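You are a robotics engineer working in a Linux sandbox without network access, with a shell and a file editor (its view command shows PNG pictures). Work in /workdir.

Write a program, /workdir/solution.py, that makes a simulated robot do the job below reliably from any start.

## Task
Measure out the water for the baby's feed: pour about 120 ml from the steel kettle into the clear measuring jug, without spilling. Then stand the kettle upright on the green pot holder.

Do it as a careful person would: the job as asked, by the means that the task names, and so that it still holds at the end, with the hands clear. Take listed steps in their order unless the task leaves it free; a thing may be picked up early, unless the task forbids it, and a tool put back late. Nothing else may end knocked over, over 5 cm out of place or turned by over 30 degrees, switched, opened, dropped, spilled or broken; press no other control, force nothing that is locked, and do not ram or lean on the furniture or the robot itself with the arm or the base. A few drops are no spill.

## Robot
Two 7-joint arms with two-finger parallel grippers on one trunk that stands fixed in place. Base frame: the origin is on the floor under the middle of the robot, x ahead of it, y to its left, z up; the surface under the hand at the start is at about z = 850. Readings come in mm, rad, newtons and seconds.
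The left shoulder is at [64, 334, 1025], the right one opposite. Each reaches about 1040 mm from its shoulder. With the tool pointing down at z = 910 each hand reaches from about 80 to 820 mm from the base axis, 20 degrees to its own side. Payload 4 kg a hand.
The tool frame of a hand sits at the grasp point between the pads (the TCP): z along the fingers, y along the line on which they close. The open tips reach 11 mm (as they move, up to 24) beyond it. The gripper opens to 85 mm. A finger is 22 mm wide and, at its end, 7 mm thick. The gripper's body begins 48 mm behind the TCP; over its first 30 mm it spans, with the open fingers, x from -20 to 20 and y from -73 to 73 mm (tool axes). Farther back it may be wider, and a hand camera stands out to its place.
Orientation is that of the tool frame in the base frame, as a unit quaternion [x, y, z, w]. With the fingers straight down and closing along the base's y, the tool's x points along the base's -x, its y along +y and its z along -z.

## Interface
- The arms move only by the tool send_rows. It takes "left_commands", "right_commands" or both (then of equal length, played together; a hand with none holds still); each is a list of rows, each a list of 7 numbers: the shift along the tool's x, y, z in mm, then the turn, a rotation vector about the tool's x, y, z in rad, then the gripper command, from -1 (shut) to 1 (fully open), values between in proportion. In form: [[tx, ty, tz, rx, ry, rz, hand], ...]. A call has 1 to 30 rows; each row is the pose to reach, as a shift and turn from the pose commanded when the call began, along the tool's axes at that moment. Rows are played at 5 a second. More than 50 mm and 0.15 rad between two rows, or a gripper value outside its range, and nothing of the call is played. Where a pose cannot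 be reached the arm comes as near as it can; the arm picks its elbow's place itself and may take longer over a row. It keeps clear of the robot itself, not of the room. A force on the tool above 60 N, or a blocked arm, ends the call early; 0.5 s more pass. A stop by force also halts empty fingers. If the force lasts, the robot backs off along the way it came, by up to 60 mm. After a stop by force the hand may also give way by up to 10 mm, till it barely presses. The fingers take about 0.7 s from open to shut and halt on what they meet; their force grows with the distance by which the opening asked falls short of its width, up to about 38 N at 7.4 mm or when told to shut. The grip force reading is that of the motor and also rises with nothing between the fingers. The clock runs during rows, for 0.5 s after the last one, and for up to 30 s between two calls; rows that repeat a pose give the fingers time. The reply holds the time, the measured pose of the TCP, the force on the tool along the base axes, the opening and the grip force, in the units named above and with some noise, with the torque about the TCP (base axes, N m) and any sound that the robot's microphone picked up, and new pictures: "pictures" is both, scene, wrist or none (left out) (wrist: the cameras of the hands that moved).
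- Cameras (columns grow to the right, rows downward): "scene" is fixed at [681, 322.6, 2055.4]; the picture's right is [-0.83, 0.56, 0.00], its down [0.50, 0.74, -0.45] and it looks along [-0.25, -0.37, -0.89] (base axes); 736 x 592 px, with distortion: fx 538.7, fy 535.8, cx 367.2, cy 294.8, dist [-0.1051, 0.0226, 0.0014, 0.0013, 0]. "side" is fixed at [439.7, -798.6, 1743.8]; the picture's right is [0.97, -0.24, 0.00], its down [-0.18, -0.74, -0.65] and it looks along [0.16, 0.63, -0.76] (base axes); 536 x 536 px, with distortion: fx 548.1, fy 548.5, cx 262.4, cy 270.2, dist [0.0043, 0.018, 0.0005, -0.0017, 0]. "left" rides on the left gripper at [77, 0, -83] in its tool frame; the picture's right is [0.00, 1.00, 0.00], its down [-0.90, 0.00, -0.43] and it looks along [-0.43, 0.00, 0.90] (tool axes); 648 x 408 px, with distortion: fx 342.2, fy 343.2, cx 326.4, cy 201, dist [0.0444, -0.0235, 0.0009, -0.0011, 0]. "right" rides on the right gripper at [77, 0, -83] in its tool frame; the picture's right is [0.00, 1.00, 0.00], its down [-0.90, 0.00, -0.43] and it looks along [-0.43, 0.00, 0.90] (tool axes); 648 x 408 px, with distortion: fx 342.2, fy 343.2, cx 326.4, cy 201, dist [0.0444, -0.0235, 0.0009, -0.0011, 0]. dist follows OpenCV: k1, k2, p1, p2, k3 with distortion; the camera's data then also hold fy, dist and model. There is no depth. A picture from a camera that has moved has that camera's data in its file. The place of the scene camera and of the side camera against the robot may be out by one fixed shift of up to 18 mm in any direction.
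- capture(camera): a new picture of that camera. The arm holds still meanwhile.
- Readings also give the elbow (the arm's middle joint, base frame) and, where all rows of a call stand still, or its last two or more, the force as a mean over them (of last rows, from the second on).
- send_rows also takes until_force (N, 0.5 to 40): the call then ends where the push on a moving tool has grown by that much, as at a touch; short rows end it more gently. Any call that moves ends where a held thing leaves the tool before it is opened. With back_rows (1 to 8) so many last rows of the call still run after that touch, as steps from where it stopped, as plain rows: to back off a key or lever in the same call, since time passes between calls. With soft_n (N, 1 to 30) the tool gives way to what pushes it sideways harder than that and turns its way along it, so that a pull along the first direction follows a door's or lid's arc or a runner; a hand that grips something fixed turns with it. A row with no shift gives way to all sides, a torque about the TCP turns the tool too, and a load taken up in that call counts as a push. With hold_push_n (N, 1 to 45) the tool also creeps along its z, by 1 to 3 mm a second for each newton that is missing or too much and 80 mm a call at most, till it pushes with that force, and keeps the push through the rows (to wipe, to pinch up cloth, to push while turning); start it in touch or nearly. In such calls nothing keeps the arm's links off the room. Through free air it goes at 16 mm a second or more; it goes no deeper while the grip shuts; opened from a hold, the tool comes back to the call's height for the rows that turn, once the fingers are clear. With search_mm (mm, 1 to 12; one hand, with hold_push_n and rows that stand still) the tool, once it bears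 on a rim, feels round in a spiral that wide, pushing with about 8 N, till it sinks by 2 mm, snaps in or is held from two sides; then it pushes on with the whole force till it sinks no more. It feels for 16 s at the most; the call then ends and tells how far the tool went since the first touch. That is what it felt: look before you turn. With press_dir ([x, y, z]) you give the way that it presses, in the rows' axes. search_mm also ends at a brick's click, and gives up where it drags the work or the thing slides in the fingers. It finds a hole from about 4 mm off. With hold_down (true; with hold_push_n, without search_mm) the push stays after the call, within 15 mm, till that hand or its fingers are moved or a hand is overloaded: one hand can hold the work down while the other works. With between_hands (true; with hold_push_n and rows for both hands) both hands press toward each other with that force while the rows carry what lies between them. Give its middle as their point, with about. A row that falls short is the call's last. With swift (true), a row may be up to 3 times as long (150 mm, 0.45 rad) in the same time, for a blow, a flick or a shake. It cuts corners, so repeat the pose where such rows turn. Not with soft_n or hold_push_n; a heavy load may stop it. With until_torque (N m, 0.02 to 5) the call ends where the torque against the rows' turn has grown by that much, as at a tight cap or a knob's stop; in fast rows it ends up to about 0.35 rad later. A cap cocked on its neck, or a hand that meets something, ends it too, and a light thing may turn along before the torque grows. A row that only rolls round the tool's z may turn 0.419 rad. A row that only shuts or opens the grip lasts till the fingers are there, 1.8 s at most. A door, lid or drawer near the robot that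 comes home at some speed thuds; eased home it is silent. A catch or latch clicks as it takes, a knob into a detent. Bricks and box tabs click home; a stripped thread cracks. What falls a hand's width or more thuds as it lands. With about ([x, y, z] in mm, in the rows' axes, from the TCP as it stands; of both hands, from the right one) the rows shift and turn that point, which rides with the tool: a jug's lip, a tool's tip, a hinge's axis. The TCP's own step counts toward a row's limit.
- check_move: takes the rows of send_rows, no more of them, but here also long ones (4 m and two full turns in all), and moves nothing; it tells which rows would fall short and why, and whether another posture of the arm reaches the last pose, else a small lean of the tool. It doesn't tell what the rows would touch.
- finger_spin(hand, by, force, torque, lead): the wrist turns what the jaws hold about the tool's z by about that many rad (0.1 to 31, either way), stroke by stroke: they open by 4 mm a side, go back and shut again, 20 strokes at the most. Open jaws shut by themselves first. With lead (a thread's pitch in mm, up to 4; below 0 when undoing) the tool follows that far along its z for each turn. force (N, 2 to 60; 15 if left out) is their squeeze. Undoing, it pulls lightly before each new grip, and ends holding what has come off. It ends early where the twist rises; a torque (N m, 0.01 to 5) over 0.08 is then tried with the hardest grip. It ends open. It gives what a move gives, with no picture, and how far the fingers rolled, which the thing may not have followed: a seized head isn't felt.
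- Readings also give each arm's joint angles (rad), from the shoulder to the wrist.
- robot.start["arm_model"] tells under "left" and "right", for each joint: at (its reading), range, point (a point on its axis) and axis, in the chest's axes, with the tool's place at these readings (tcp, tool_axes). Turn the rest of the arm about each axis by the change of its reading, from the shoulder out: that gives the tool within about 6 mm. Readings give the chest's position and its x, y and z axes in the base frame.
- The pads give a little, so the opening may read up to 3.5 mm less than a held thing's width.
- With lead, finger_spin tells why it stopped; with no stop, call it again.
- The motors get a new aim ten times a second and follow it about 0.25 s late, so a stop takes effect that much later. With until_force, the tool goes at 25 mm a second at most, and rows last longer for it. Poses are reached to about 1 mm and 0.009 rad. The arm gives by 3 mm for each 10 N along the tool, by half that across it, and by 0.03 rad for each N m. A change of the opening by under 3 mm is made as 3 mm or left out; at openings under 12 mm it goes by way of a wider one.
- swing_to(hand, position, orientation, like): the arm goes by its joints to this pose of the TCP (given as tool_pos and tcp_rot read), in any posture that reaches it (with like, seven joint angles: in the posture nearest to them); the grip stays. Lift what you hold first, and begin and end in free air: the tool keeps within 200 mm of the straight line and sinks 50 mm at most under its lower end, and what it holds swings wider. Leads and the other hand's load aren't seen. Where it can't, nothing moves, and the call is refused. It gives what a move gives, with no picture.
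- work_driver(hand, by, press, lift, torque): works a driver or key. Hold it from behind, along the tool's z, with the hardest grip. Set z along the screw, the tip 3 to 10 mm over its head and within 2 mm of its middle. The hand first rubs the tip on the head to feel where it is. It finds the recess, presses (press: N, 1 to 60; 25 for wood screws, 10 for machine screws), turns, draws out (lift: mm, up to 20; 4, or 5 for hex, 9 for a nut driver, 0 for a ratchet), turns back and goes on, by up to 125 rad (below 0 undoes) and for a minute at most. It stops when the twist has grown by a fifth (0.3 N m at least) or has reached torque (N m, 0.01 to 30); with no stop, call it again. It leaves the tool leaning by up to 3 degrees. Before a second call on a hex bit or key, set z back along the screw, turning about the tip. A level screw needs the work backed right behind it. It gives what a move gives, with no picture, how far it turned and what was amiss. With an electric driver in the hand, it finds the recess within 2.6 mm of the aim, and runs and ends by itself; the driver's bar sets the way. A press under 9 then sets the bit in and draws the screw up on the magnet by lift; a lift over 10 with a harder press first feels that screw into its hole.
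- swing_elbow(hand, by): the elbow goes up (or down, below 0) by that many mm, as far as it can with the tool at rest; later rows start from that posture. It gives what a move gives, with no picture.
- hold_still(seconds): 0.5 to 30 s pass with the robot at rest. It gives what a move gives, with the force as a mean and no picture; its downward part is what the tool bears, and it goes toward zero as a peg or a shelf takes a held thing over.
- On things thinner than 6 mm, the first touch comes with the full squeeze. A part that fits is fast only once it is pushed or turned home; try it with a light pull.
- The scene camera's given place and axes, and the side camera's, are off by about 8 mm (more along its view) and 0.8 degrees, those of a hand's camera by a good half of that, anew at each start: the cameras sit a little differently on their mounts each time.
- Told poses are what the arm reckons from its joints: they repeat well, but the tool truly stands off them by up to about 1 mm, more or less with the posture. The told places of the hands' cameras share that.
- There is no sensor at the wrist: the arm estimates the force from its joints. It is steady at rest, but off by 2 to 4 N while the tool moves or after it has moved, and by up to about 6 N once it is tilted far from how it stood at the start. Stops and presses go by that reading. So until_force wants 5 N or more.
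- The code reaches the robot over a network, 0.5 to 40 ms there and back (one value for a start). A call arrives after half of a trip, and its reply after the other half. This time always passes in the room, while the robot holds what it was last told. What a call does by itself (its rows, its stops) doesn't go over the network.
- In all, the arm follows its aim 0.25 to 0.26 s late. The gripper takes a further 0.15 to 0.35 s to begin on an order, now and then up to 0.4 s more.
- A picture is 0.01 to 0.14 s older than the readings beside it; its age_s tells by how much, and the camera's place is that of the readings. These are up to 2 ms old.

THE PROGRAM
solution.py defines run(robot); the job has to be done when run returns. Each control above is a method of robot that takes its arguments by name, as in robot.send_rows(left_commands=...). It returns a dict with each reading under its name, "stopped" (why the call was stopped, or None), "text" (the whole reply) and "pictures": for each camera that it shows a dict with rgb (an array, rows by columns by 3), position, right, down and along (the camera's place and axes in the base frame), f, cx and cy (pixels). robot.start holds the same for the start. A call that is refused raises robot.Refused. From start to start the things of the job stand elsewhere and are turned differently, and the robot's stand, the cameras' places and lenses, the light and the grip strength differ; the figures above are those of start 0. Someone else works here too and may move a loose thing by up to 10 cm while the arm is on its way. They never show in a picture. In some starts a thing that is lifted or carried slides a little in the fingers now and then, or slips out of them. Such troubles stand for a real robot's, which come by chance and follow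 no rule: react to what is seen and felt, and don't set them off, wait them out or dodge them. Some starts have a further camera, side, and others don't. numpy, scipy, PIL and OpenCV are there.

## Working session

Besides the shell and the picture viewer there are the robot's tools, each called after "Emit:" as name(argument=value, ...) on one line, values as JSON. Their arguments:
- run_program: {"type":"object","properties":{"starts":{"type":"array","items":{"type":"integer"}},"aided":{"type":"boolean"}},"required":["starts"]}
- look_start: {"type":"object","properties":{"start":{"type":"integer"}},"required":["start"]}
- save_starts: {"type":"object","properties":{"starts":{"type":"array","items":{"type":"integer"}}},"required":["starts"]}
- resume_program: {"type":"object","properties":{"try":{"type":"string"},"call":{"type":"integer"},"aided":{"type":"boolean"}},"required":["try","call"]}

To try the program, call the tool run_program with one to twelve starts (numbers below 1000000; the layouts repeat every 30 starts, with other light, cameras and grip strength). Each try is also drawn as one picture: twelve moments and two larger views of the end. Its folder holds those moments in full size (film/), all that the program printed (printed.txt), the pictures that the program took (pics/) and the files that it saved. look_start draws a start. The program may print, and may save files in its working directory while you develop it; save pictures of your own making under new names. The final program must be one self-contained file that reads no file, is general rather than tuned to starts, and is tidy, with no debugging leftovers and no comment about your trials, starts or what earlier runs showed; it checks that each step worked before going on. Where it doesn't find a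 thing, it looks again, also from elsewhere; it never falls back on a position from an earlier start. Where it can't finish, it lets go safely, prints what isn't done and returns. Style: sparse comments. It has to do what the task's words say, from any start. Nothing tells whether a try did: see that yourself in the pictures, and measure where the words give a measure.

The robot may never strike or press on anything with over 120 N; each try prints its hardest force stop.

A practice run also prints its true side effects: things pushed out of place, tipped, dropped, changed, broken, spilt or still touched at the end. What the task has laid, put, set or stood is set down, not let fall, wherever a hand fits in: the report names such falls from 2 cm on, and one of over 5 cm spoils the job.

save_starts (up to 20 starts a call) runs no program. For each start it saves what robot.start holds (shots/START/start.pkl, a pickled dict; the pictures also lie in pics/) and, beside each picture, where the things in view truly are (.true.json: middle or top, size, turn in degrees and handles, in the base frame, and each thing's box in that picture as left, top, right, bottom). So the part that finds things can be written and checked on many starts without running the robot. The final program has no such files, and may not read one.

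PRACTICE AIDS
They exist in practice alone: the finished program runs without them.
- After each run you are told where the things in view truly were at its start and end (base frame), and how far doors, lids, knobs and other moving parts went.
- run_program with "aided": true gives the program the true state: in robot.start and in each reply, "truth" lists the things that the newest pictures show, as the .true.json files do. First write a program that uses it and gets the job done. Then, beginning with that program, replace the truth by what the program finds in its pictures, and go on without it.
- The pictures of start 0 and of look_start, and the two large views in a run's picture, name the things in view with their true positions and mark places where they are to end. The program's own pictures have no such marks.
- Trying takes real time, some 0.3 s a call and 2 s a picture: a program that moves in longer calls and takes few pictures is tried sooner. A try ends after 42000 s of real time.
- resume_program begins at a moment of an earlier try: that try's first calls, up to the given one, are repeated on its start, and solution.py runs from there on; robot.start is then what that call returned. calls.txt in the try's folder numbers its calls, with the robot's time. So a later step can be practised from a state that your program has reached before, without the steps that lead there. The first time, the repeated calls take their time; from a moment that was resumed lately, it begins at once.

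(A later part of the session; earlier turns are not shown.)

```bash
cd /workdir && ls && ls runs && wc -l src/* dev/* && cat src/a_geom.py src/b_view.py
```

```text
build.sh
dev
pics
runs
shots
show.py
solution.py
src
start0
003_start9
004_start8
005_start3
006_start9
007_start3
008_start1
009_start1
010_start1
011_start1
012_start1
013_start1
014_start9
015_start9
  176 src/a_geom.py
   72 src/b_view.py
   20 src/c_find.py
   29 src/d_level.py
   75 src/e_room.py
  180 src/f_plan.py
   77 src/g_body.py
  173 src/h_job.py
   31 dev/aid.py
  166 dev/base.py
   28 dev/e1.py
   25 dev/e2.py
   11 dev/kin0.py
   67 dev/lib.py
   10 dev/mont.py
 1140 total
"""Pour 120 ml from the kettle into the measuring jug, then stand the kettle on the pot holder.

Lengths are in mm and angles in rad. A pose is a pair (position, rotation matrix) in the base frame.
"""
from collections import namedtuple
from itertools import product

import cv2
import numpy as np
from scipy import ndimage
from scipy.optimize import minimize
from scipy.spatial import cKDTree
from scipy.spatial.transform import Rotation

TARGET_ML = 120
COUNTER = 850.0
DEG = np.pi / 180
X, Y, Z = np.eye(3)
OTHER = {"left": "right", "right": "left"}


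class Trouble(Exception):
    """A step could not be done or did not work."""


# ---------------------------------------------------------------- geometry

def unit(v):
    return v / (np.linalg.norm(v, axis=-1, keepdims=True) + 1e-12)


def wrap(a):
    return (a + np.pi) % (2 * np.pi) - np.pi


def rot_z(a):
    c, s, o = np.cos(a), np.sin(a), np.zeros(np.shape(a))
    return np.stack([c, -s, o, s, c, o, o, o, o + 1], -1).reshape(*np.shape(a), 3, 3)


def rot_y(a):
    c, s, o = np.cos(a), np.sin(a), np.zeros(np.shape(a))
    return np.stack([c, o, s, o, o + 1, o, -s, o, c], -1).reshape(*np.shape(a), 3, 3)


def heading(a):
    return rot_z(a)[..., 0]


def bearing(v):
    return np.arctan2(v[..., 1], v[..., 0])


def placed(pose, points):
    """Points (m, 3) of a frame, for one pose or an array of poses."""
    return pose[0][..., None, :] + points @ np.swapaxes(pose[1], -1, -2)


def compose(a, b):
    return a[0] + (a[1] @ b[0][..., None])[..., 0], a[1] @ b[1]


def inverse(pose):
    back = np.swapaxes(pose[1], -1, -2)
    return -(back @ pose[0][..., None])[..., 0], back


def shifted(pose, by):
    return pose[0] + by, pose[1]


def standing(place, height=0.0):
    """The pose of an upright thing at place = (x, y, yaw)."""
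    place = np.asarray(place, float)
    return place * [1, 1, 0] + (COUNTER + height) * Z, rot_z(place[..., 2])


def path_through(poses, step=25.0, turn=0.07):
    """Evenly spaced poses along straight legs, without the first."""
    points, frames = [], []
    for (p0, r0), (p1, r1) in zip(poses, poses[1:]):
        spin = Rotation.from_matrix(r0.T @ r1).as_rotvec()
        n = int(max(np.linalg.norm(p1 - p0) / step, np.linalg.norm(spin) / turn)) + 1
        t = np.arange(1, n + 1)[:, None] / n
        points.append(p0 + t * (p1 - p0))
        frames.append(r0 @ Rotation.from_rotvec(t * spin).as_matrix())
    return np.concatenate(points), np.concatenate(frames)


# ---------------------------------------------------------------- the arms

UPPER_ARM, FOREARM, HAND = 420.8, 314.3, 309.5
SHOULDER = {"left": np.array([60, 330, 1024.8]), "right": np.array([60, -330, 1024.8])}
JOINT_SIGN = {"left": np.array([-1, 1, 1, 1, 1, 1, 1]), "right": np.array([1, 1, -1, 1, -1, 1, -1])}
JOINT_MAX = np.array([3.054, 2.199, 3.054, 2.53, 3.054, 2.042, 3.054])
JOINT_MIN = np.where(np.arange(7) == 3, 0.035, -JOINT_MAX)
HAND_BALLS = np.array([[0, -36, 2, 16], [0, 36, 2, 16], [0, -48, -48, 22], [0, 48, -48, 22], [0, 0, -70, 34],
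                       [0, 0, -115, 42], [0, 0, -165, 46], [0, 0, -215, 47], [0, 0, -262, 48],
                       [74, 0, -88, 30], [55, -25, -165, 28], [55, 25, -165, 28]], float)
ARM_RADII = np.r_[HAND_BALLS[:, 3], [50] * 5, [55] * 5]
CAMERA_MOUNT = (np.array([77, 0, -83.0]), np.array([[0, 1, 0], [-0.903, 0, -0.43], [-0.43, 0, 0.903]]).T)


def forward(hand, q):
    """The tool's pose, and a point on and the direction of each joint's axis."""
    a = q * JOINT_SIGN[hand]
    point = np.broadcast_to(SHOULDER[hand], a.shape[:-1] + (3,))
    frame, points, axes = np.eye(3), [], []
    for i, (link, aside) in enumerate(zip((0, UPPER_ARM, 0, FOREARM, 0, HAND, 0), (0, 11.8, 0, -12.8, 0, 0, 0))):
        frame = frame @ (rot_y if i % 2 else rot_z)(a[..., i])
        points.append(point)
        axes.append(frame[..., 2 - i % 2] * JOINT_SIGN[hand][i])
        point = point + link * frame[..., 2] + aside * np.sign(SHOULDER[hand][1]) * frame[..., 1]
    return (point, frame * [-1, -1, 1]), np.stack(points, -2), np.stack(axes, -2)


def postures(hand, pose, swivels=(-20, 0, 20, 40)):
    """Joint angles (n, k, 7) for n poses: each swivel of the elbow, both ways of shoulder and wrist."""
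    swivel, shoulder, wrist = np.array(list(product(np.array(swivels) * DEG, (1, -1), (1, -1)))).T
    reach = (pose[0] - HAND * pose[1][..., 2] - SHOULDER[hand])[:, None]
    line = unit(reach)
    length = np.clip(np.linalg.norm(reach, axis=-1, keepdims=True), 150, UPPER_ARM + FOREARM - 0.01)
    along = (UPPER_ARM ** 2 - FOREARM ** 2 + length ** 2) / (2 * length)
    up = unit(Z - line * line[..., 2:])
    out = np.cross(up, line) * np.sign(SHOULDER[hand][1])
    across = np.cos(swivel)[:, None] * up + np.sin(swivel)[:, None] * out
    elbow = along * line + np.sqrt(UPPER_ARM ** 2 - along ** 2) * across
    a1 = bearing(elbow * shoulder[:, None])
    a2 = shoulder * np.arccos(np.clip(elbow[..., 2] / UPPER_ARM, -1, 1))
    frame = rot_z(a1) @ rot_y(a2)
    fore = (unit(line * length - elbow)[..., None, :] @ frame)[..., 0, :]
    a3, a4 = bearing(fore), np.arccos(np.clip(fore[..., 2], -1, 1))
    rest = np.swapaxes(frame @ rot_z(a3) @ rot_y(a4), -1, -2) @ (pose[1] * [-1, -1, 1])[:, None]
    a5 = bearing(rest[..., 2] * wrist[:, None])
    a6 = wrist * np.arccos(np.clip(rest[..., 2, 2], -1, 1))
    a7 = np.arctan2(wrist * rest[..., 2, 1], -wrist * rest[..., 2, 0])
    return np.stack([a1, a2, a3, a4, a5, a6, a7], -1) * JOINT_SIGN[hand]


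def slack(q):
    """Distance to the nearest joint limit; the stretched elbow counts a little earlier."""
    return np.minimum(q - JOINT_MIN - 0.1 * (np.arange(7) == 3), JOINT_MAX - q).min(-1)


def least_change(hand, q, error, rows=slice(None)):
    """The smallest change of the joints that makes up for these parts of the tool's error (shift, turn)."""
    (tcp, _), origins, axes = forward(hand, q)
    jac = np.concatenate([np.cross(axes, tcp[..., None, :] - origins) / 500, axes], -1)[..., rows]
    gram = np.swapaxes(jac, -1, -2) @ jac + 2e-4 * np.eye(jac.shape[-1])
    error = (error / [500, 500, 500, 1, 1, 1])[..., rows, None]
    return np.clip((jac @ np.linalg.solve(gram, error))[..., 0], -0.25, 0.25)


def predict(hand, q, paths):
    """The joints (n, t, 7) that rows along these paths lead to, and how far they fall short."""
    steps = max(len(p) for p, _ in paths)
    points, frames = (np.array([path[i][np.minimum(np.arange(steps), len(path[i]) - 1)] for path in paths])
                      for i in (0, 1))
    q = np.broadcast_to(q, (len(paths), 7))
    trail, miss = [], np.zeros(len(paths))
    for t in range(steps):
        for _ in range(3):
            tcp, frame = forward(hand, q)[0]
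            error = np.concatenate([points[:, t] - tcp, np.cross(frame, frames[:, t], axis=1).sum(-1) / 2], -1)
            q = q + least_change(hand, q, error)
        miss = np.maximum(miss, np.linalg.norm(error * [1, 1, 1, 300, 300, 300], axis=1))
        trail.append(q)
    return np.stack(trail, 1), miss


def arm_balls(hand, q):
    pose, joints, _ = forward(hand, q)
    shoulder, elbow, wrist = (joints[..., i:i + 1, :] for i in (0, 3, 5))
    t = np.arange(5)[:, None] / 5
    return np.concatenate([placed(pose, HAND_BALLS[:, :3]), wrist + t * (elbow - wrist),
                           elbow + t * (shoulder - elbow)], -2)


# ---------------------------------------------------------------- pictures

class View:
    """A picture, the pose of its camera, and the filtered images that the searches use."""

    def __init__(self, picture, correction=(0, 0, 0)):
        self.rgb = np.asarray(picture["rgb"])
        self.axes = np.column_stack([picture[k] for k in ("right", "down", "along")]).astype(float)
        self.eye = np.asarray(picture["position"], float) + self.axes @ correction
        self.focal = np.array([picture["f"], picture.get("fy", picture["f"])], float)
        self.centre = np.array([picture["cx"], picture["cy"]], float)
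        self.dist = np.asarray(picture.get("dist", np.zeros(5)), float)
        self.light = np.log(self.rgb.mean(2, dtype=np.float32) + 12)
        self.blurred = {}

    def project(self, points):
        c = (points - self.eye) @ self.axes
        n = c[..., :2] / np.maximum(c[..., 2:], 1)
        r2 = (n * n).sum(-1, keepdims=True)
        k1, k2, p1, p2, k3 = self.dist
        p = np.array([p2, p1])
        bent = n * (1 + r2 * (k1 + r2 * (k2 + r2 * k3)) + 2 * (n @ p)[..., None]) + r2 * p
        return np.where(r2 < 2.2, bent * self.focal + self.centre, -1000)

    def covers(self, pixels, margin=2):
        return ((pixels >= margin) & (pixels < np.array(self.light.shape[::-1]) - 1 - margin)).all(-1)

    def sample(self, image, pixels):
        flat = pixels.reshape(-1, 2).astype(np.float32)
        grid = np.pad(flat, ((0, -len(flat) % 512), (0, 0))).reshape(-1, 512, 2)
        values = cv2.remap(image, grid, None, cv2.INTER_LINEAR, borderMode=cv2.BORDER_REPLICATE)
        return values.reshape(-1, *image.shape[2:])[:len(flat)].reshape(pixels.shape[:-1] + image.shape[2:])

    def contrast(self, strokes, blur):
        """Step and ridge in brightness across strokes (..., n, m, 3), each the mean along its stroke.

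        The step is positive where the stroke's left side, as seen by the camera, is the lighter one.
        """
        if blur not in self.blurred:
            self.blurred[blur] = cv2.GaussianBlur(self.light, (0, 0), blur)
        pixels = self.project(strokes)
        aside = unit(np.gradient(pixels, axis=-2))[..., ::-1] * [1, -1] * (0.6 + 1.2 * blur)
        left, middle, right = self.sample(self.blurred[blur], np.stack([pixels + aside, pixels, pixels - aside]))
        seen = self.covers(pixels)
        step, ridge = left - right, middle - (left + right) / 2 - np.abs(left - right) / 4
        return (np.tanh(step / 0.3) * seen).mean(-1), (np.tanh(ridge / 0.15) * seen).mean(-1)


def strokes_along(corners, pieces=1, m=5):
    """A polyline as strokes (n, m, 3)."""
    t = ((np.arange(pieces * m) + 0.5) / (pieces * m)).reshape(pieces, m, 1)
    corners = np.array(corners, float)
    return np.concatenate([a + t * (b - a) for a, b in zip(corners, corners[1:])])


def climb(score, guess, steps, rounds=6):
    """Pattern search for the best score, which is computed for many guesses at once."""
    moves = np.array(list(product((0, -1, 1), repeat=len(guess)))) * steps
    for _ in range(rounds):
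        for _ in range(4):
            scores = score(guess + moves)
            guess = guess + moves[scores.argmax()]
            if not scores.argmax():
                break
        moves = moves / 2
    return guess, scores.max()


def plane(xs, ys, height=0.0):
    return np.stack(np.broadcast_arrays(xs[:, None], ys[None, :], COUNTER + height), -1)
```

```bash
cd /workdir && cat src/c_find.py src/d_level.py src/e_room.py
```

```text
def calibrate(picture, tool):
    """The hand camera's true offset, along its own axes, from where the open fingers show."""
    view = View(picture)
    finger = np.concatenate([
        strokes_along([(11, 44.5, 8.7), (11, 44.5, -26.5)], 3), strokes_along([(11, 49.5, -26.5), (11, 49.5, -3)], 2),
        strokes_along([(11, 49.5, -3), (11, 49.5, 8.7), (11, 42.6, 8.7), (-10.5, 42.6, 8.7), (-10.5, 42.6, -13)]),
        strokes_along([(11, 44.5, -26.5), (11, 49.5, -26.5)])])
    strokes = placed(tool, np.concatenate([finger, (finger * [1, -1, 1])[:, ::-1]]))
    always_light = np.arange(20) % 10 < 5

    def score(offsets, blur=0.8):
        step = view.contrast(strokes - (offsets @ view.axes.T)[:, None, None], blur)[0]
        return np.where(always_light, step, np.abs(step)).mean(-1)

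    offsets = np.array(list(product(np.arange(-14.0, 15), np.arange(-14.0, 15), np.arange(-20.0, 21, 2))))
    best = offsets[np.argsort(-score(offsets, 1.5))[:8]]
    offset, match = max((climb(score, o, np.array([0.5, 0.5, 1]), 4) for o in best), key=lambda fit: fit[1])
    return offset if match > 0.45 else np.zeros(3)


JUG_FLOOR, ML_PER_MM = 3.0, 7.55


class Gauge:
    """Reads the water in the jug from a camera at rest: it shows as a changed band on the near wall."""

    def __init__(self, empty, jug):
        foot = standing(jug)[0]
        self.depths = np.arange(-4, 60, 0.5)
        around = heading(bearing(empty.eye - foot) + np.linspace(-50, 50, 41) * DEG)
        depth = self.depths[:, None, None]
        self.pixels = empty.project(foot + (48 + 0.07 * depth) * around + (JUG_FLOOR + depth) * Z)
        self.empty = empty.sample(empty.light, self.pixels)

    def change(self, view):
        change = ndimage.gaussian_filter(view.sample(view.light, self.pixels) - self.empty, (0.7, 1))
        return change - np.median(change[self.depths > 35])

    def read(self, view):
        profile = np.median(np.abs(self.change(view)), axis=1)
        wet = self.depths >= 0
        limit = max(0.07, 0.5 * profile[wet].max())
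        total = np.cumsum((profile - limit) * wet)
        top = total.argmax()
        if total[top] <= 0:
            return 0.0
        return ML_PER_MM * np.interp(-limit, -profile[top:top + 2], self.depths[top:top + 2])


# ---------------------------------------------------------------- free space

CELL = 5.0
GRID = plane(np.arange(-600, 1500, CELL), np.arange(-1400, 1100, CELL))
# Outlines as upright posts: offset towards the handle, radius, height.
POSTS = {"kettle": ((0, 83, 60), (0, 70, 195), (-60, 22, 195), (85, 24, 195), (116, 24, 195)),
         "jug": ((0, 61, 146), (-58, 16, 146), (72, 14, 146), (90, 14, 146)),
         "holder": ((0, 115, 14),)}


def disc(centre, radius):
    return np.linalg.norm(GRID[..., :2] - centre[:2], axis=-1) < radius


def distance_to(mask):
    return cv2.distanceTransform((~mask).astype(np.uint8), cv2.DIST_L2, 5) * CELL


def lookup(grid, points):
    cell = np.clip(np.rint((points[..., :2] - GRID[0, 0, :2]) / CELL).astype(int), 0, np.array(grid.shape) - 1)
    return grid[cell[..., 0], cell[..., 1]]


class Room:
    """Where the things stand, as (x, y, yaw), and how far it is from anywhere to an obstacle."""

    def __init__(self):
        self.places, self.layers, self.other_arm = {}, {}, None
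        self.seen, self.bare, self.counter = np.zeros((3, *GRID.shape[:2]), bool)

    def put(self, name, place):
        self.places[name] = np.asarray(place, float)
        posts = [(disc(standing(place)[0] + offset * heading(place[2]), radius), top)
                 for offset, radius, top in POSTS[name]]
        self.layers[name] = [(distance_to(np.any([m for m, t in posts if t == top], 0)), top)
                             for top in {t for _, t in posts}]

    def survey(self, view):
        """Wide even patches are bare; the rest is clutter. No wall stands within the counter's hull."""
        pixels = view.project(GRID)
        colour = np.log(cv2.medianBlur(view.sample(view.rgb, pixels), 5) + np.float32(12))
        edges = cv2.morphologyEx(colour, cv2.MORPH_GRADIENT, np.ones((3, 3))).max(2)
        patches, count = ndimage.label(ndimage.binary_opening((edges < 0.16) & view.covers(pixels), iterations=2))
        around = np.any([disc(p, 200) & ~disc(p, 140) for p in self.places.values()], 0)
        self.counter |= patches == 1 + np.bincount(patches[around], minlength=count + 2)[1:].argmax()
        self.bare |= self.counter | (patches > 0) & (np.bincount(patches.ravel())[patches] > 2500)
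        inside = self.counter | disc(SHOULDER["left"], 600) | disc(SHOULDER["right"], 600)
        for name, place in self.places.items():
            for (offset, radius, top), share in product(POSTS[name], (0, 0.5, 1)):
                point = standing(place, top * share)[0] + offset * heading(place[2])
                stretch = (view.eye[2] - COUNTER) / (view.eye[2] - point[2])
                self.bare |= disc(view.eye + (point - view.eye) * stretch, radius * stretch + 25)
                inside |= disc(point, radius + 15)
        cells = np.argwhere(inside)[:, ::-1]
        hull = cv2.fillConvexPoly(np.zeros(inside.shape, np.uint8), cv2.convexHull(cells.astype(np.int32)), 1)
        self.seen |= view.covers(pixels)
        amid = distance_to(distance_to(self.counter) > 160) > 175
        robot = (GRID[..., 0] < 220) & (np.abs(GRID[..., 1]) < 470)
        clutter = ndimage.binary_opening(~self.bare & ~robot & (amid | ~self.seen | (GRID[..., 0] < 220)), iterations=3)
        remote = ~np.any([disc(p, 450) for p in [*self.places.values(), 200 * X]], 0)
        self.layers["room"] = [(distance_to((hull == 0) | disc(-20 * X, 140)), 2000),
                               (distance_to(clutter), 100), (distance_to(clutter & remote), 200)]

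    def clearance(self, centres, radii, ignore=()):
        """The smallest gap between these balls (..., m, 3) and the room."""
        height = centres[..., 2] - COUNTER
        gap = height + 500 * ("counter" in ignore)
        for name, layers in self.layers.items():
            for distance, top in layers if name not in ignore else ():
                gap = np.minimum(gap, np.hypot(lookup(distance, centres), np.maximum(height - top, 0)))
        if self.other_arm is not None:
            gap = np.minimum(gap, self.other_arm.query(centres, distance_upper_bound=220)[0] - 55)
        return (gap - radii).min(-1)
```

```bash
cd /workdir && cat src/f_plan.py src/g_body.py
```

```text
# ---------------------------------------------------------------- planning

# The kettle's frame: z up from the middle of its foot, x towards its handle.
LIP = np.array([-78, 0, 178.0])
GRIP_POINT = np.array([126, 0, 105.0])
KETTLE_BALLS = np.array([[(r - 14) * np.cos(a), (r - 14) * np.sin(a), z, 14] for a in np.arange(12) * 30 * DEG
                         for r, z in ((82, 14), (77, 50), (70, 90), (63, 130), (57, 178))]
                        + [[-68, 0, 170, 10], [100, 0, 172, 22], [122, 0, 130, 18], [110, 0, 40, 18]])
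WEDGED, FLAT = 22 * DEG, 5 * DEG
CARRY_HEIGHT = 180.0
HOLDER_HEIGHT = 12.0
MAX_TILT = 90 * DEG
YAWS = np.arange(24) * 15 * DEG
HOPELESS = 50

Leg = namedtuple("Leg", "cost choice trail")
Grasp = namedtuple("Grasp", "cost hand side pitch trail")


def handle_grip(side, pitch, roll):
    """The tool in the kettle's frame: one finger through the handle, the jaws rolled so that they wedge on it."""
    along = np.array([0, side * np.cos(pitch), -np.sin(pitch)])
    return GRIP_POINT, rot_y(roll) @ np.column_stack([np.cross(side * X, along), side * X, along])


def pour_pose(jug, yaw, extra, tilt):
    """The kettle with its lip over the jug, as low as its belly allows."""
    top = CARRY_HEIGHT + LIP[2]
    back = np.interp(tilt / DEG, (0, 25, 60), (50, 28, 20))
    height = np.interp(tilt / DEG, (12, 25, 35, 45, 55, 70), (top, 290, 240, 210, 190, 178))
    frame = rot_z(yaw) @ rot_y(-tilt)
    return standing(jug, min(height + extra, top))[0] + back * heading(yaw) - frame @ LIP, frame


def backed(pose, distance):
    return shifted(pose, -distance * pose[1][..., 2])


def approach(tool):
    return [shifted(backed(tool, 80), 170 * Z), backed(tool, 80), tool]


def penalty(value, good, bad):
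    lack = np.maximum((good - value) / (good - bad), 0)
    return np.where(lack > 1, HOPELESS + lack, lack ** 2)


def cheapest(options, count=None):
    return sorted((o for o in options if o.cost < HOPELESS), key=lambda o: o.cost)[:count]


def plan_rows(room, hand, options, ignore=("kettle",), spare=60):
    """Legs for options (cost, choice, poses): the postures in which the arm can follow these poses by rows."""
    options = [o for o in options if o[0] < HOPELESS]
    paths = [path_through([poses[0], *poses], 40, 0.15) for _, _, poses in options]
    if not paths:
        return []
    seeds = postures(hand, tuple(np.array([path[i][0] for path in paths]) for i in (0, 1)))
    index, which = np.nonzero(slack(seeds) > 0.05)
    if not len(index):
        return []
    trail, miss = predict(hand, seeds[index, which], [paths[i] for i in index])
    balls = arm_balls(hand, trail)
    stride = np.abs(np.diff(trail, axis=1)).max((1, 2))
    cost = (2 * penalty(room.clearance(balls, ARM_RADII, ignore).min(1), spare, -5)
            + 2 * penalty(slack(trail).min(1), 0.4, 0.04) + penalty(-miss, -2, -8) + penalty(-stride, -0.15, -0.4)
            + penalty(np.abs(trail[..., 5]).min(1), 0.7, 0) + penalty(balls[..., -5, 2].min(1), 1250, 900))
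    return cheapest(Leg(c + options[i][0], options[i][1], t) for c, i, t in zip(cost, index, trail))


def plan_swing(room, hand, start, legs, grip=None, detours=0, ignore=()):
    """The best (cost, leg, joints on the way) from the joints start to the beginning of one of the legs.

    With a grip, the kettle in the hand stays upright at carrying height.
    """
    if not legs:
        return HOPELESS, None, None
    legs = legs * (detours + 1)
    goals = np.array([leg.trail[0] for leg in legs])
    bows = np.random.default_rng(len(legs)).normal(0, 0.45, goals.shape)
    bows[:len(legs) // (detours + 1)] = 0
    t = np.linspace(0, 1, 25)[:, None]
    trail = start + t * (goals - start)[:, None] + np.sin(np.pi * t) * bows[:, None]
    for _ in range(10 if grip else 0):
        foot, frame = compose(forward(hand, trail)[0], inverse(grip))
        error = np.concatenate([(COUNTER + CARRY_HEIGHT - foot) * Z, np.cross(frame[..., 2], Z)], -1)
        trail[:, 1:-1] += least_change(hand, trail, error, slice(2, 5))[:, 1:-1]
    tool = forward(hand, trail)[0]
    gap = room.clearance(arm_balls(hand, trail), ARM_RADII, ignore)
    strides = np.abs(np.diff(trail, axis=1)).max(2)
    cost = 0.2 * strides.sum(1) + penalty(slack(trail[:, 2:]).min(1), 0.1, 0.02) + np.array([g.cost for g in legs])
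    if grip:
        kettle = compose(tool, inverse(grip))
        low = room.clearance(placed(kettle, KETTLE_BALLS[:, :3]), KETTLE_BALLS[:, 3], ignore)
        gap = np.minimum(gap, low + 25)
        cost += penalty(-strides.max(1), -0.2, -0.45) + penalty(kettle[1][:, 1:-1, 2, 2].min(1), 0.9995, 0.998)
    else:
        cost += penalty(-tool[1][:, 2:, 2, 2].max(1), 0.1, -0.1)
    least = np.minimum(np.minimum(gap[:, 0], gap[:, -1]) - 3, 25)
    cost += 10 * (np.maximum(1 - gap / 80, 0) ** 2).mean(1) + HOPELESS * (gap.min(1) < least)
    return cost.min(), legs[cost.argmin()], trail[cost.argmin()]


def kettle_gap(room, poses, ignore):
    balls = placed(path_through(poses, 40, 0.15), KETTLE_BALLS[:, :3])
    return room.clearance(balls, KETTLE_BALLS[:, 3], ignore).min()


def pour_options(room):
    """For each way that the kettle may face: (cost, (yaw, extra height), the kettle's poses as it tips)."""
    options = []
    for yaw in YAWS:
        heights = []
        for extra in (0, 25, 50, 75):
            poses = [pour_pose(room.places["jug"], yaw, extra, tilt) for tilt in np.linspace(0, MAX_TILT, 10)]
            heights.append((2 * penalty(kettle_gap(room, poses, ("kettle",)), 24, 10) + extra / 80, (yaw, extra), poses))
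        options.append(min(heights, key=lambda o: o[0]))
    return options


def pour_legs(room, hand, side, pitch, options):
    rolls = np.interp(np.linspace(0, MAX_TILT, 10) / DEG, (35, 55), (WEDGED, FLAT))
    grips = [handle_grip(side, pitch, roll) for roll in rolls]
    return plan_rows(room, hand, [(cost, choice, [compose(p, g) for p, g in zip(poses, grips)])
                                  for cost, choice, poses in options])


def landing_legs(room, hand, grip, spots, height):
    """Legs that set the kettle down at one of the spots (cost, x, y, yaw) and take the hand away."""
    options = []
    for cost, *place in spots:
        poses = [standing(place, CARRY_HEIGHT), standing(place, height)]
        gap = kettle_gap(room, poses, ("kettle", "holder", "counter"))
        tools = [compose(pose, grip) for pose in poses]
        options.append((cost + penalty(gap, 20, -15), np.array(place), tools + approach(tools[1])[1::-1]))
    return plan_rows(room, hand, options, spare=40)


def holder_spots(room, hand):
    centre = room.places["holder"][:2]
    nearer = unit(SHOULDER[hand][:2] - centre)
    return [(offset / 6, *(centre + offset * nearer), yaw) for offset in (0, 10) for yaw in YAWS]


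def plan_grasp(room, place, pouring):
    """Ways to take the kettle from that place, the best first, with what follows counted in."""
    kettle, lifted = standing(place), standing(place, CARRY_HEIGHT)
    options = pour_options(room) if pouring else None
    ways = []
    for hand, side, pitch in product(SHOULDER, (1, -1), np.array([15, 25, 35]) * DEG):
        grip = handle_grip(side, pitch, WEDGED)
        takes = plan_rows(room, hand, [(0, None, approach(compose(kettle, grip)) + [compose(lifted, grip)])], spare=40)
        if not takes:
            continue
        landings = landing_legs(room, hand, grip, holder_spots(room, hand), HOLDER_HEIGHT)[:40]
        pours = pour_legs(room, hand, side, pitch, options)[:40] if pouring else None
        for take in takes[:6]:
            cost, leg, _ = plan_swing(room, hand, take.trail[-1], pours if pouring else landings, grip, 0, ("kettle",))
            if pouring and leg:
                cost += min(plan_swing(room, hand, leg.trail[0], landings, grip, 0, ("kettle",))[0], 8)
            ways.append(Grasp(take.cost + cost + 2 * abs(pitch - 25 * DEG), hand, side, pitch, take.trail))
    return cheapest(ways)


def view_legs(room, hand, start, target, name, distance, elevations, azimuth_cost=np.zeros_like):
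    """Postures from which the hand's camera has a free view of the target, at the first elevation if it can."""
    elevation, azimuth, roll = np.array(list(product(np.array(elevations) * DEG, YAWS, YAWS[::3]))).T
    axes = rot_z(azimuth) @ rot_y(-np.pi / 2 - elevation) @ rot_z(roll + np.pi / 2)
    eyes = target - distance * axes[..., 2]
    tools = compose((eyes, axes), inverse(CAMERA_MOUNT))
    sight = eyes[:, None] + np.linspace(0.1, 0.8, 10)[:, None] * (target - eyes)[:, None]
    cost = (3 * penalty(room.clearance(sight, 0, (name, "counter")), 50, -10) + azimuth_cost(azimuth)
            + 5 * np.abs(elevation - elevation[0]) + penalty(-tools[1][:, 2, 2], 0.3, 0.1))
    q = postures(hand, tools, (0, 25))
    cost = cost[:, None] + penalty(slack(q), 0.4, 0.1) + 0.1 * np.abs(q - start).sum(-1)
    q, cost = q[cost < HOPELESS], cost[cost < HOPELESS]
    cost += 3 * penalty(room.clearance(arm_balls(hand, q), ARM_RADII), 80, 30)
    return cheapest((Leg(c, None, joints[None]) for c, joints in zip(cost, q)), 24)


# ---------------------------------------------------------------- driving the robot

OPEN, SHUT = 85.0, 0.0


class Body:
    """The robot, with its latest readings and what each hand was last told."""

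    def __init__(self, robot):
        self.robot, self.readings = robot, dict(robot.start)
        self.aim = {hand: self.tool(hand) for hand in SHOULDER}
        self.opening = dict.fromkeys(SHOULDER, OPEN)
        self.mount = {hand: calibrate(robot.start["pictures"][hand], self.tool(hand)) for hand in SHOULDER}
        self.mount.update(scene=np.zeros(3), side=np.zeros(3))

    def tool(self, hand):
        return (np.array(self.readings[hand + "_tool_pos"], float),
                Rotation.from_quat(self.readings[hand + "_tcp_rot"]).as_matrix())

    def joints(self, hand):
        return np.array(self.readings[hand + "_joint angles"], float)

    def gap(self, hand):
        return self.readings[hand + "_finger_gap"]

    def view(self, camera):
        return View(self.robot.capture(camera=camera)["pictures"][camera], self.mount[camera])

    def wait(self, seconds):
        self.readings.update(self.robot.hold_still(seconds=seconds))

    def finish(self, hand, reply, goal):
        """Takes in a reply; returns why the hand did not get to its goal, or None."""
        self.readings.update(reply)
        fault = reply["stopped"] or next((key for key in reply if "out of reach" in key), None)
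        self.aim[hand] = self.tool(hand) if fault else goal
        return fault

    def rows(self, hand, points, frames, **options):
        for i in range(0, len(points), 30):
            shift, frame = compose(inverse(self.aim[hand]), (points[i:i + 30], frames[i:i + 30]))
            grip = np.full(len(shift), self.opening[hand] / 42.5 - 1)
            rows = np.column_stack([shift, Rotation.from_matrix(frame).as_rotvec(), grip]).tolist()
            reply = self.robot.send_rows(**{hand + "_commands": rows}, **options)
            fault = self.finish(hand, reply, (points[i:i + 30][-1], frames[i:i + 30][-1]))
            if fault:
                return fault

    def try_move(self, hand, *poses, step=25, turn=0.07, **options):
        return self.rows(hand, *path_through([self.aim[hand], *poses], step, turn), **options)

    def move(self, hand, *poses, **options):
        fault = self.try_move(hand, *poses, **options)
        if fault:
            raise Trouble(f"the {hand} hand's move ended early ({fault})")

    def grip(self, hand, opening, rows=4):
        self.opening[hand] = opening
        self.try_move(hand, *[self.aim[hand]] * rows)

    def swing(self, hand, trail, stride):
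        """Follows the joint angles of a trail, in hops short enough to keep close to it."""
        done = 0
        while done < len(trail) - 1:
            far = np.abs(trail[done + 2:] - trail[done]).max(1) > stride
            done += 1 + np.r_[far, True].argmax()
            point, frame = forward(hand, trail[done])[0]
            try:
                reply = self.robot.swing_to(hand=hand, position=point.tolist(), like=trail[done].tolist(),
                                            orientation=Rotation.from_matrix(frame).as_quat().tolist())
            except self.robot.Refused as refusal:
                return str(refusal)
            fault = self.finish(hand, reply, (point, frame))
            if fault or np.abs(self.joints(hand) - trail[done]).max() > 0.5 + 2 * (abs(trail[done, 5]) < 0.2):
                return fault or "the arm took another posture"
```

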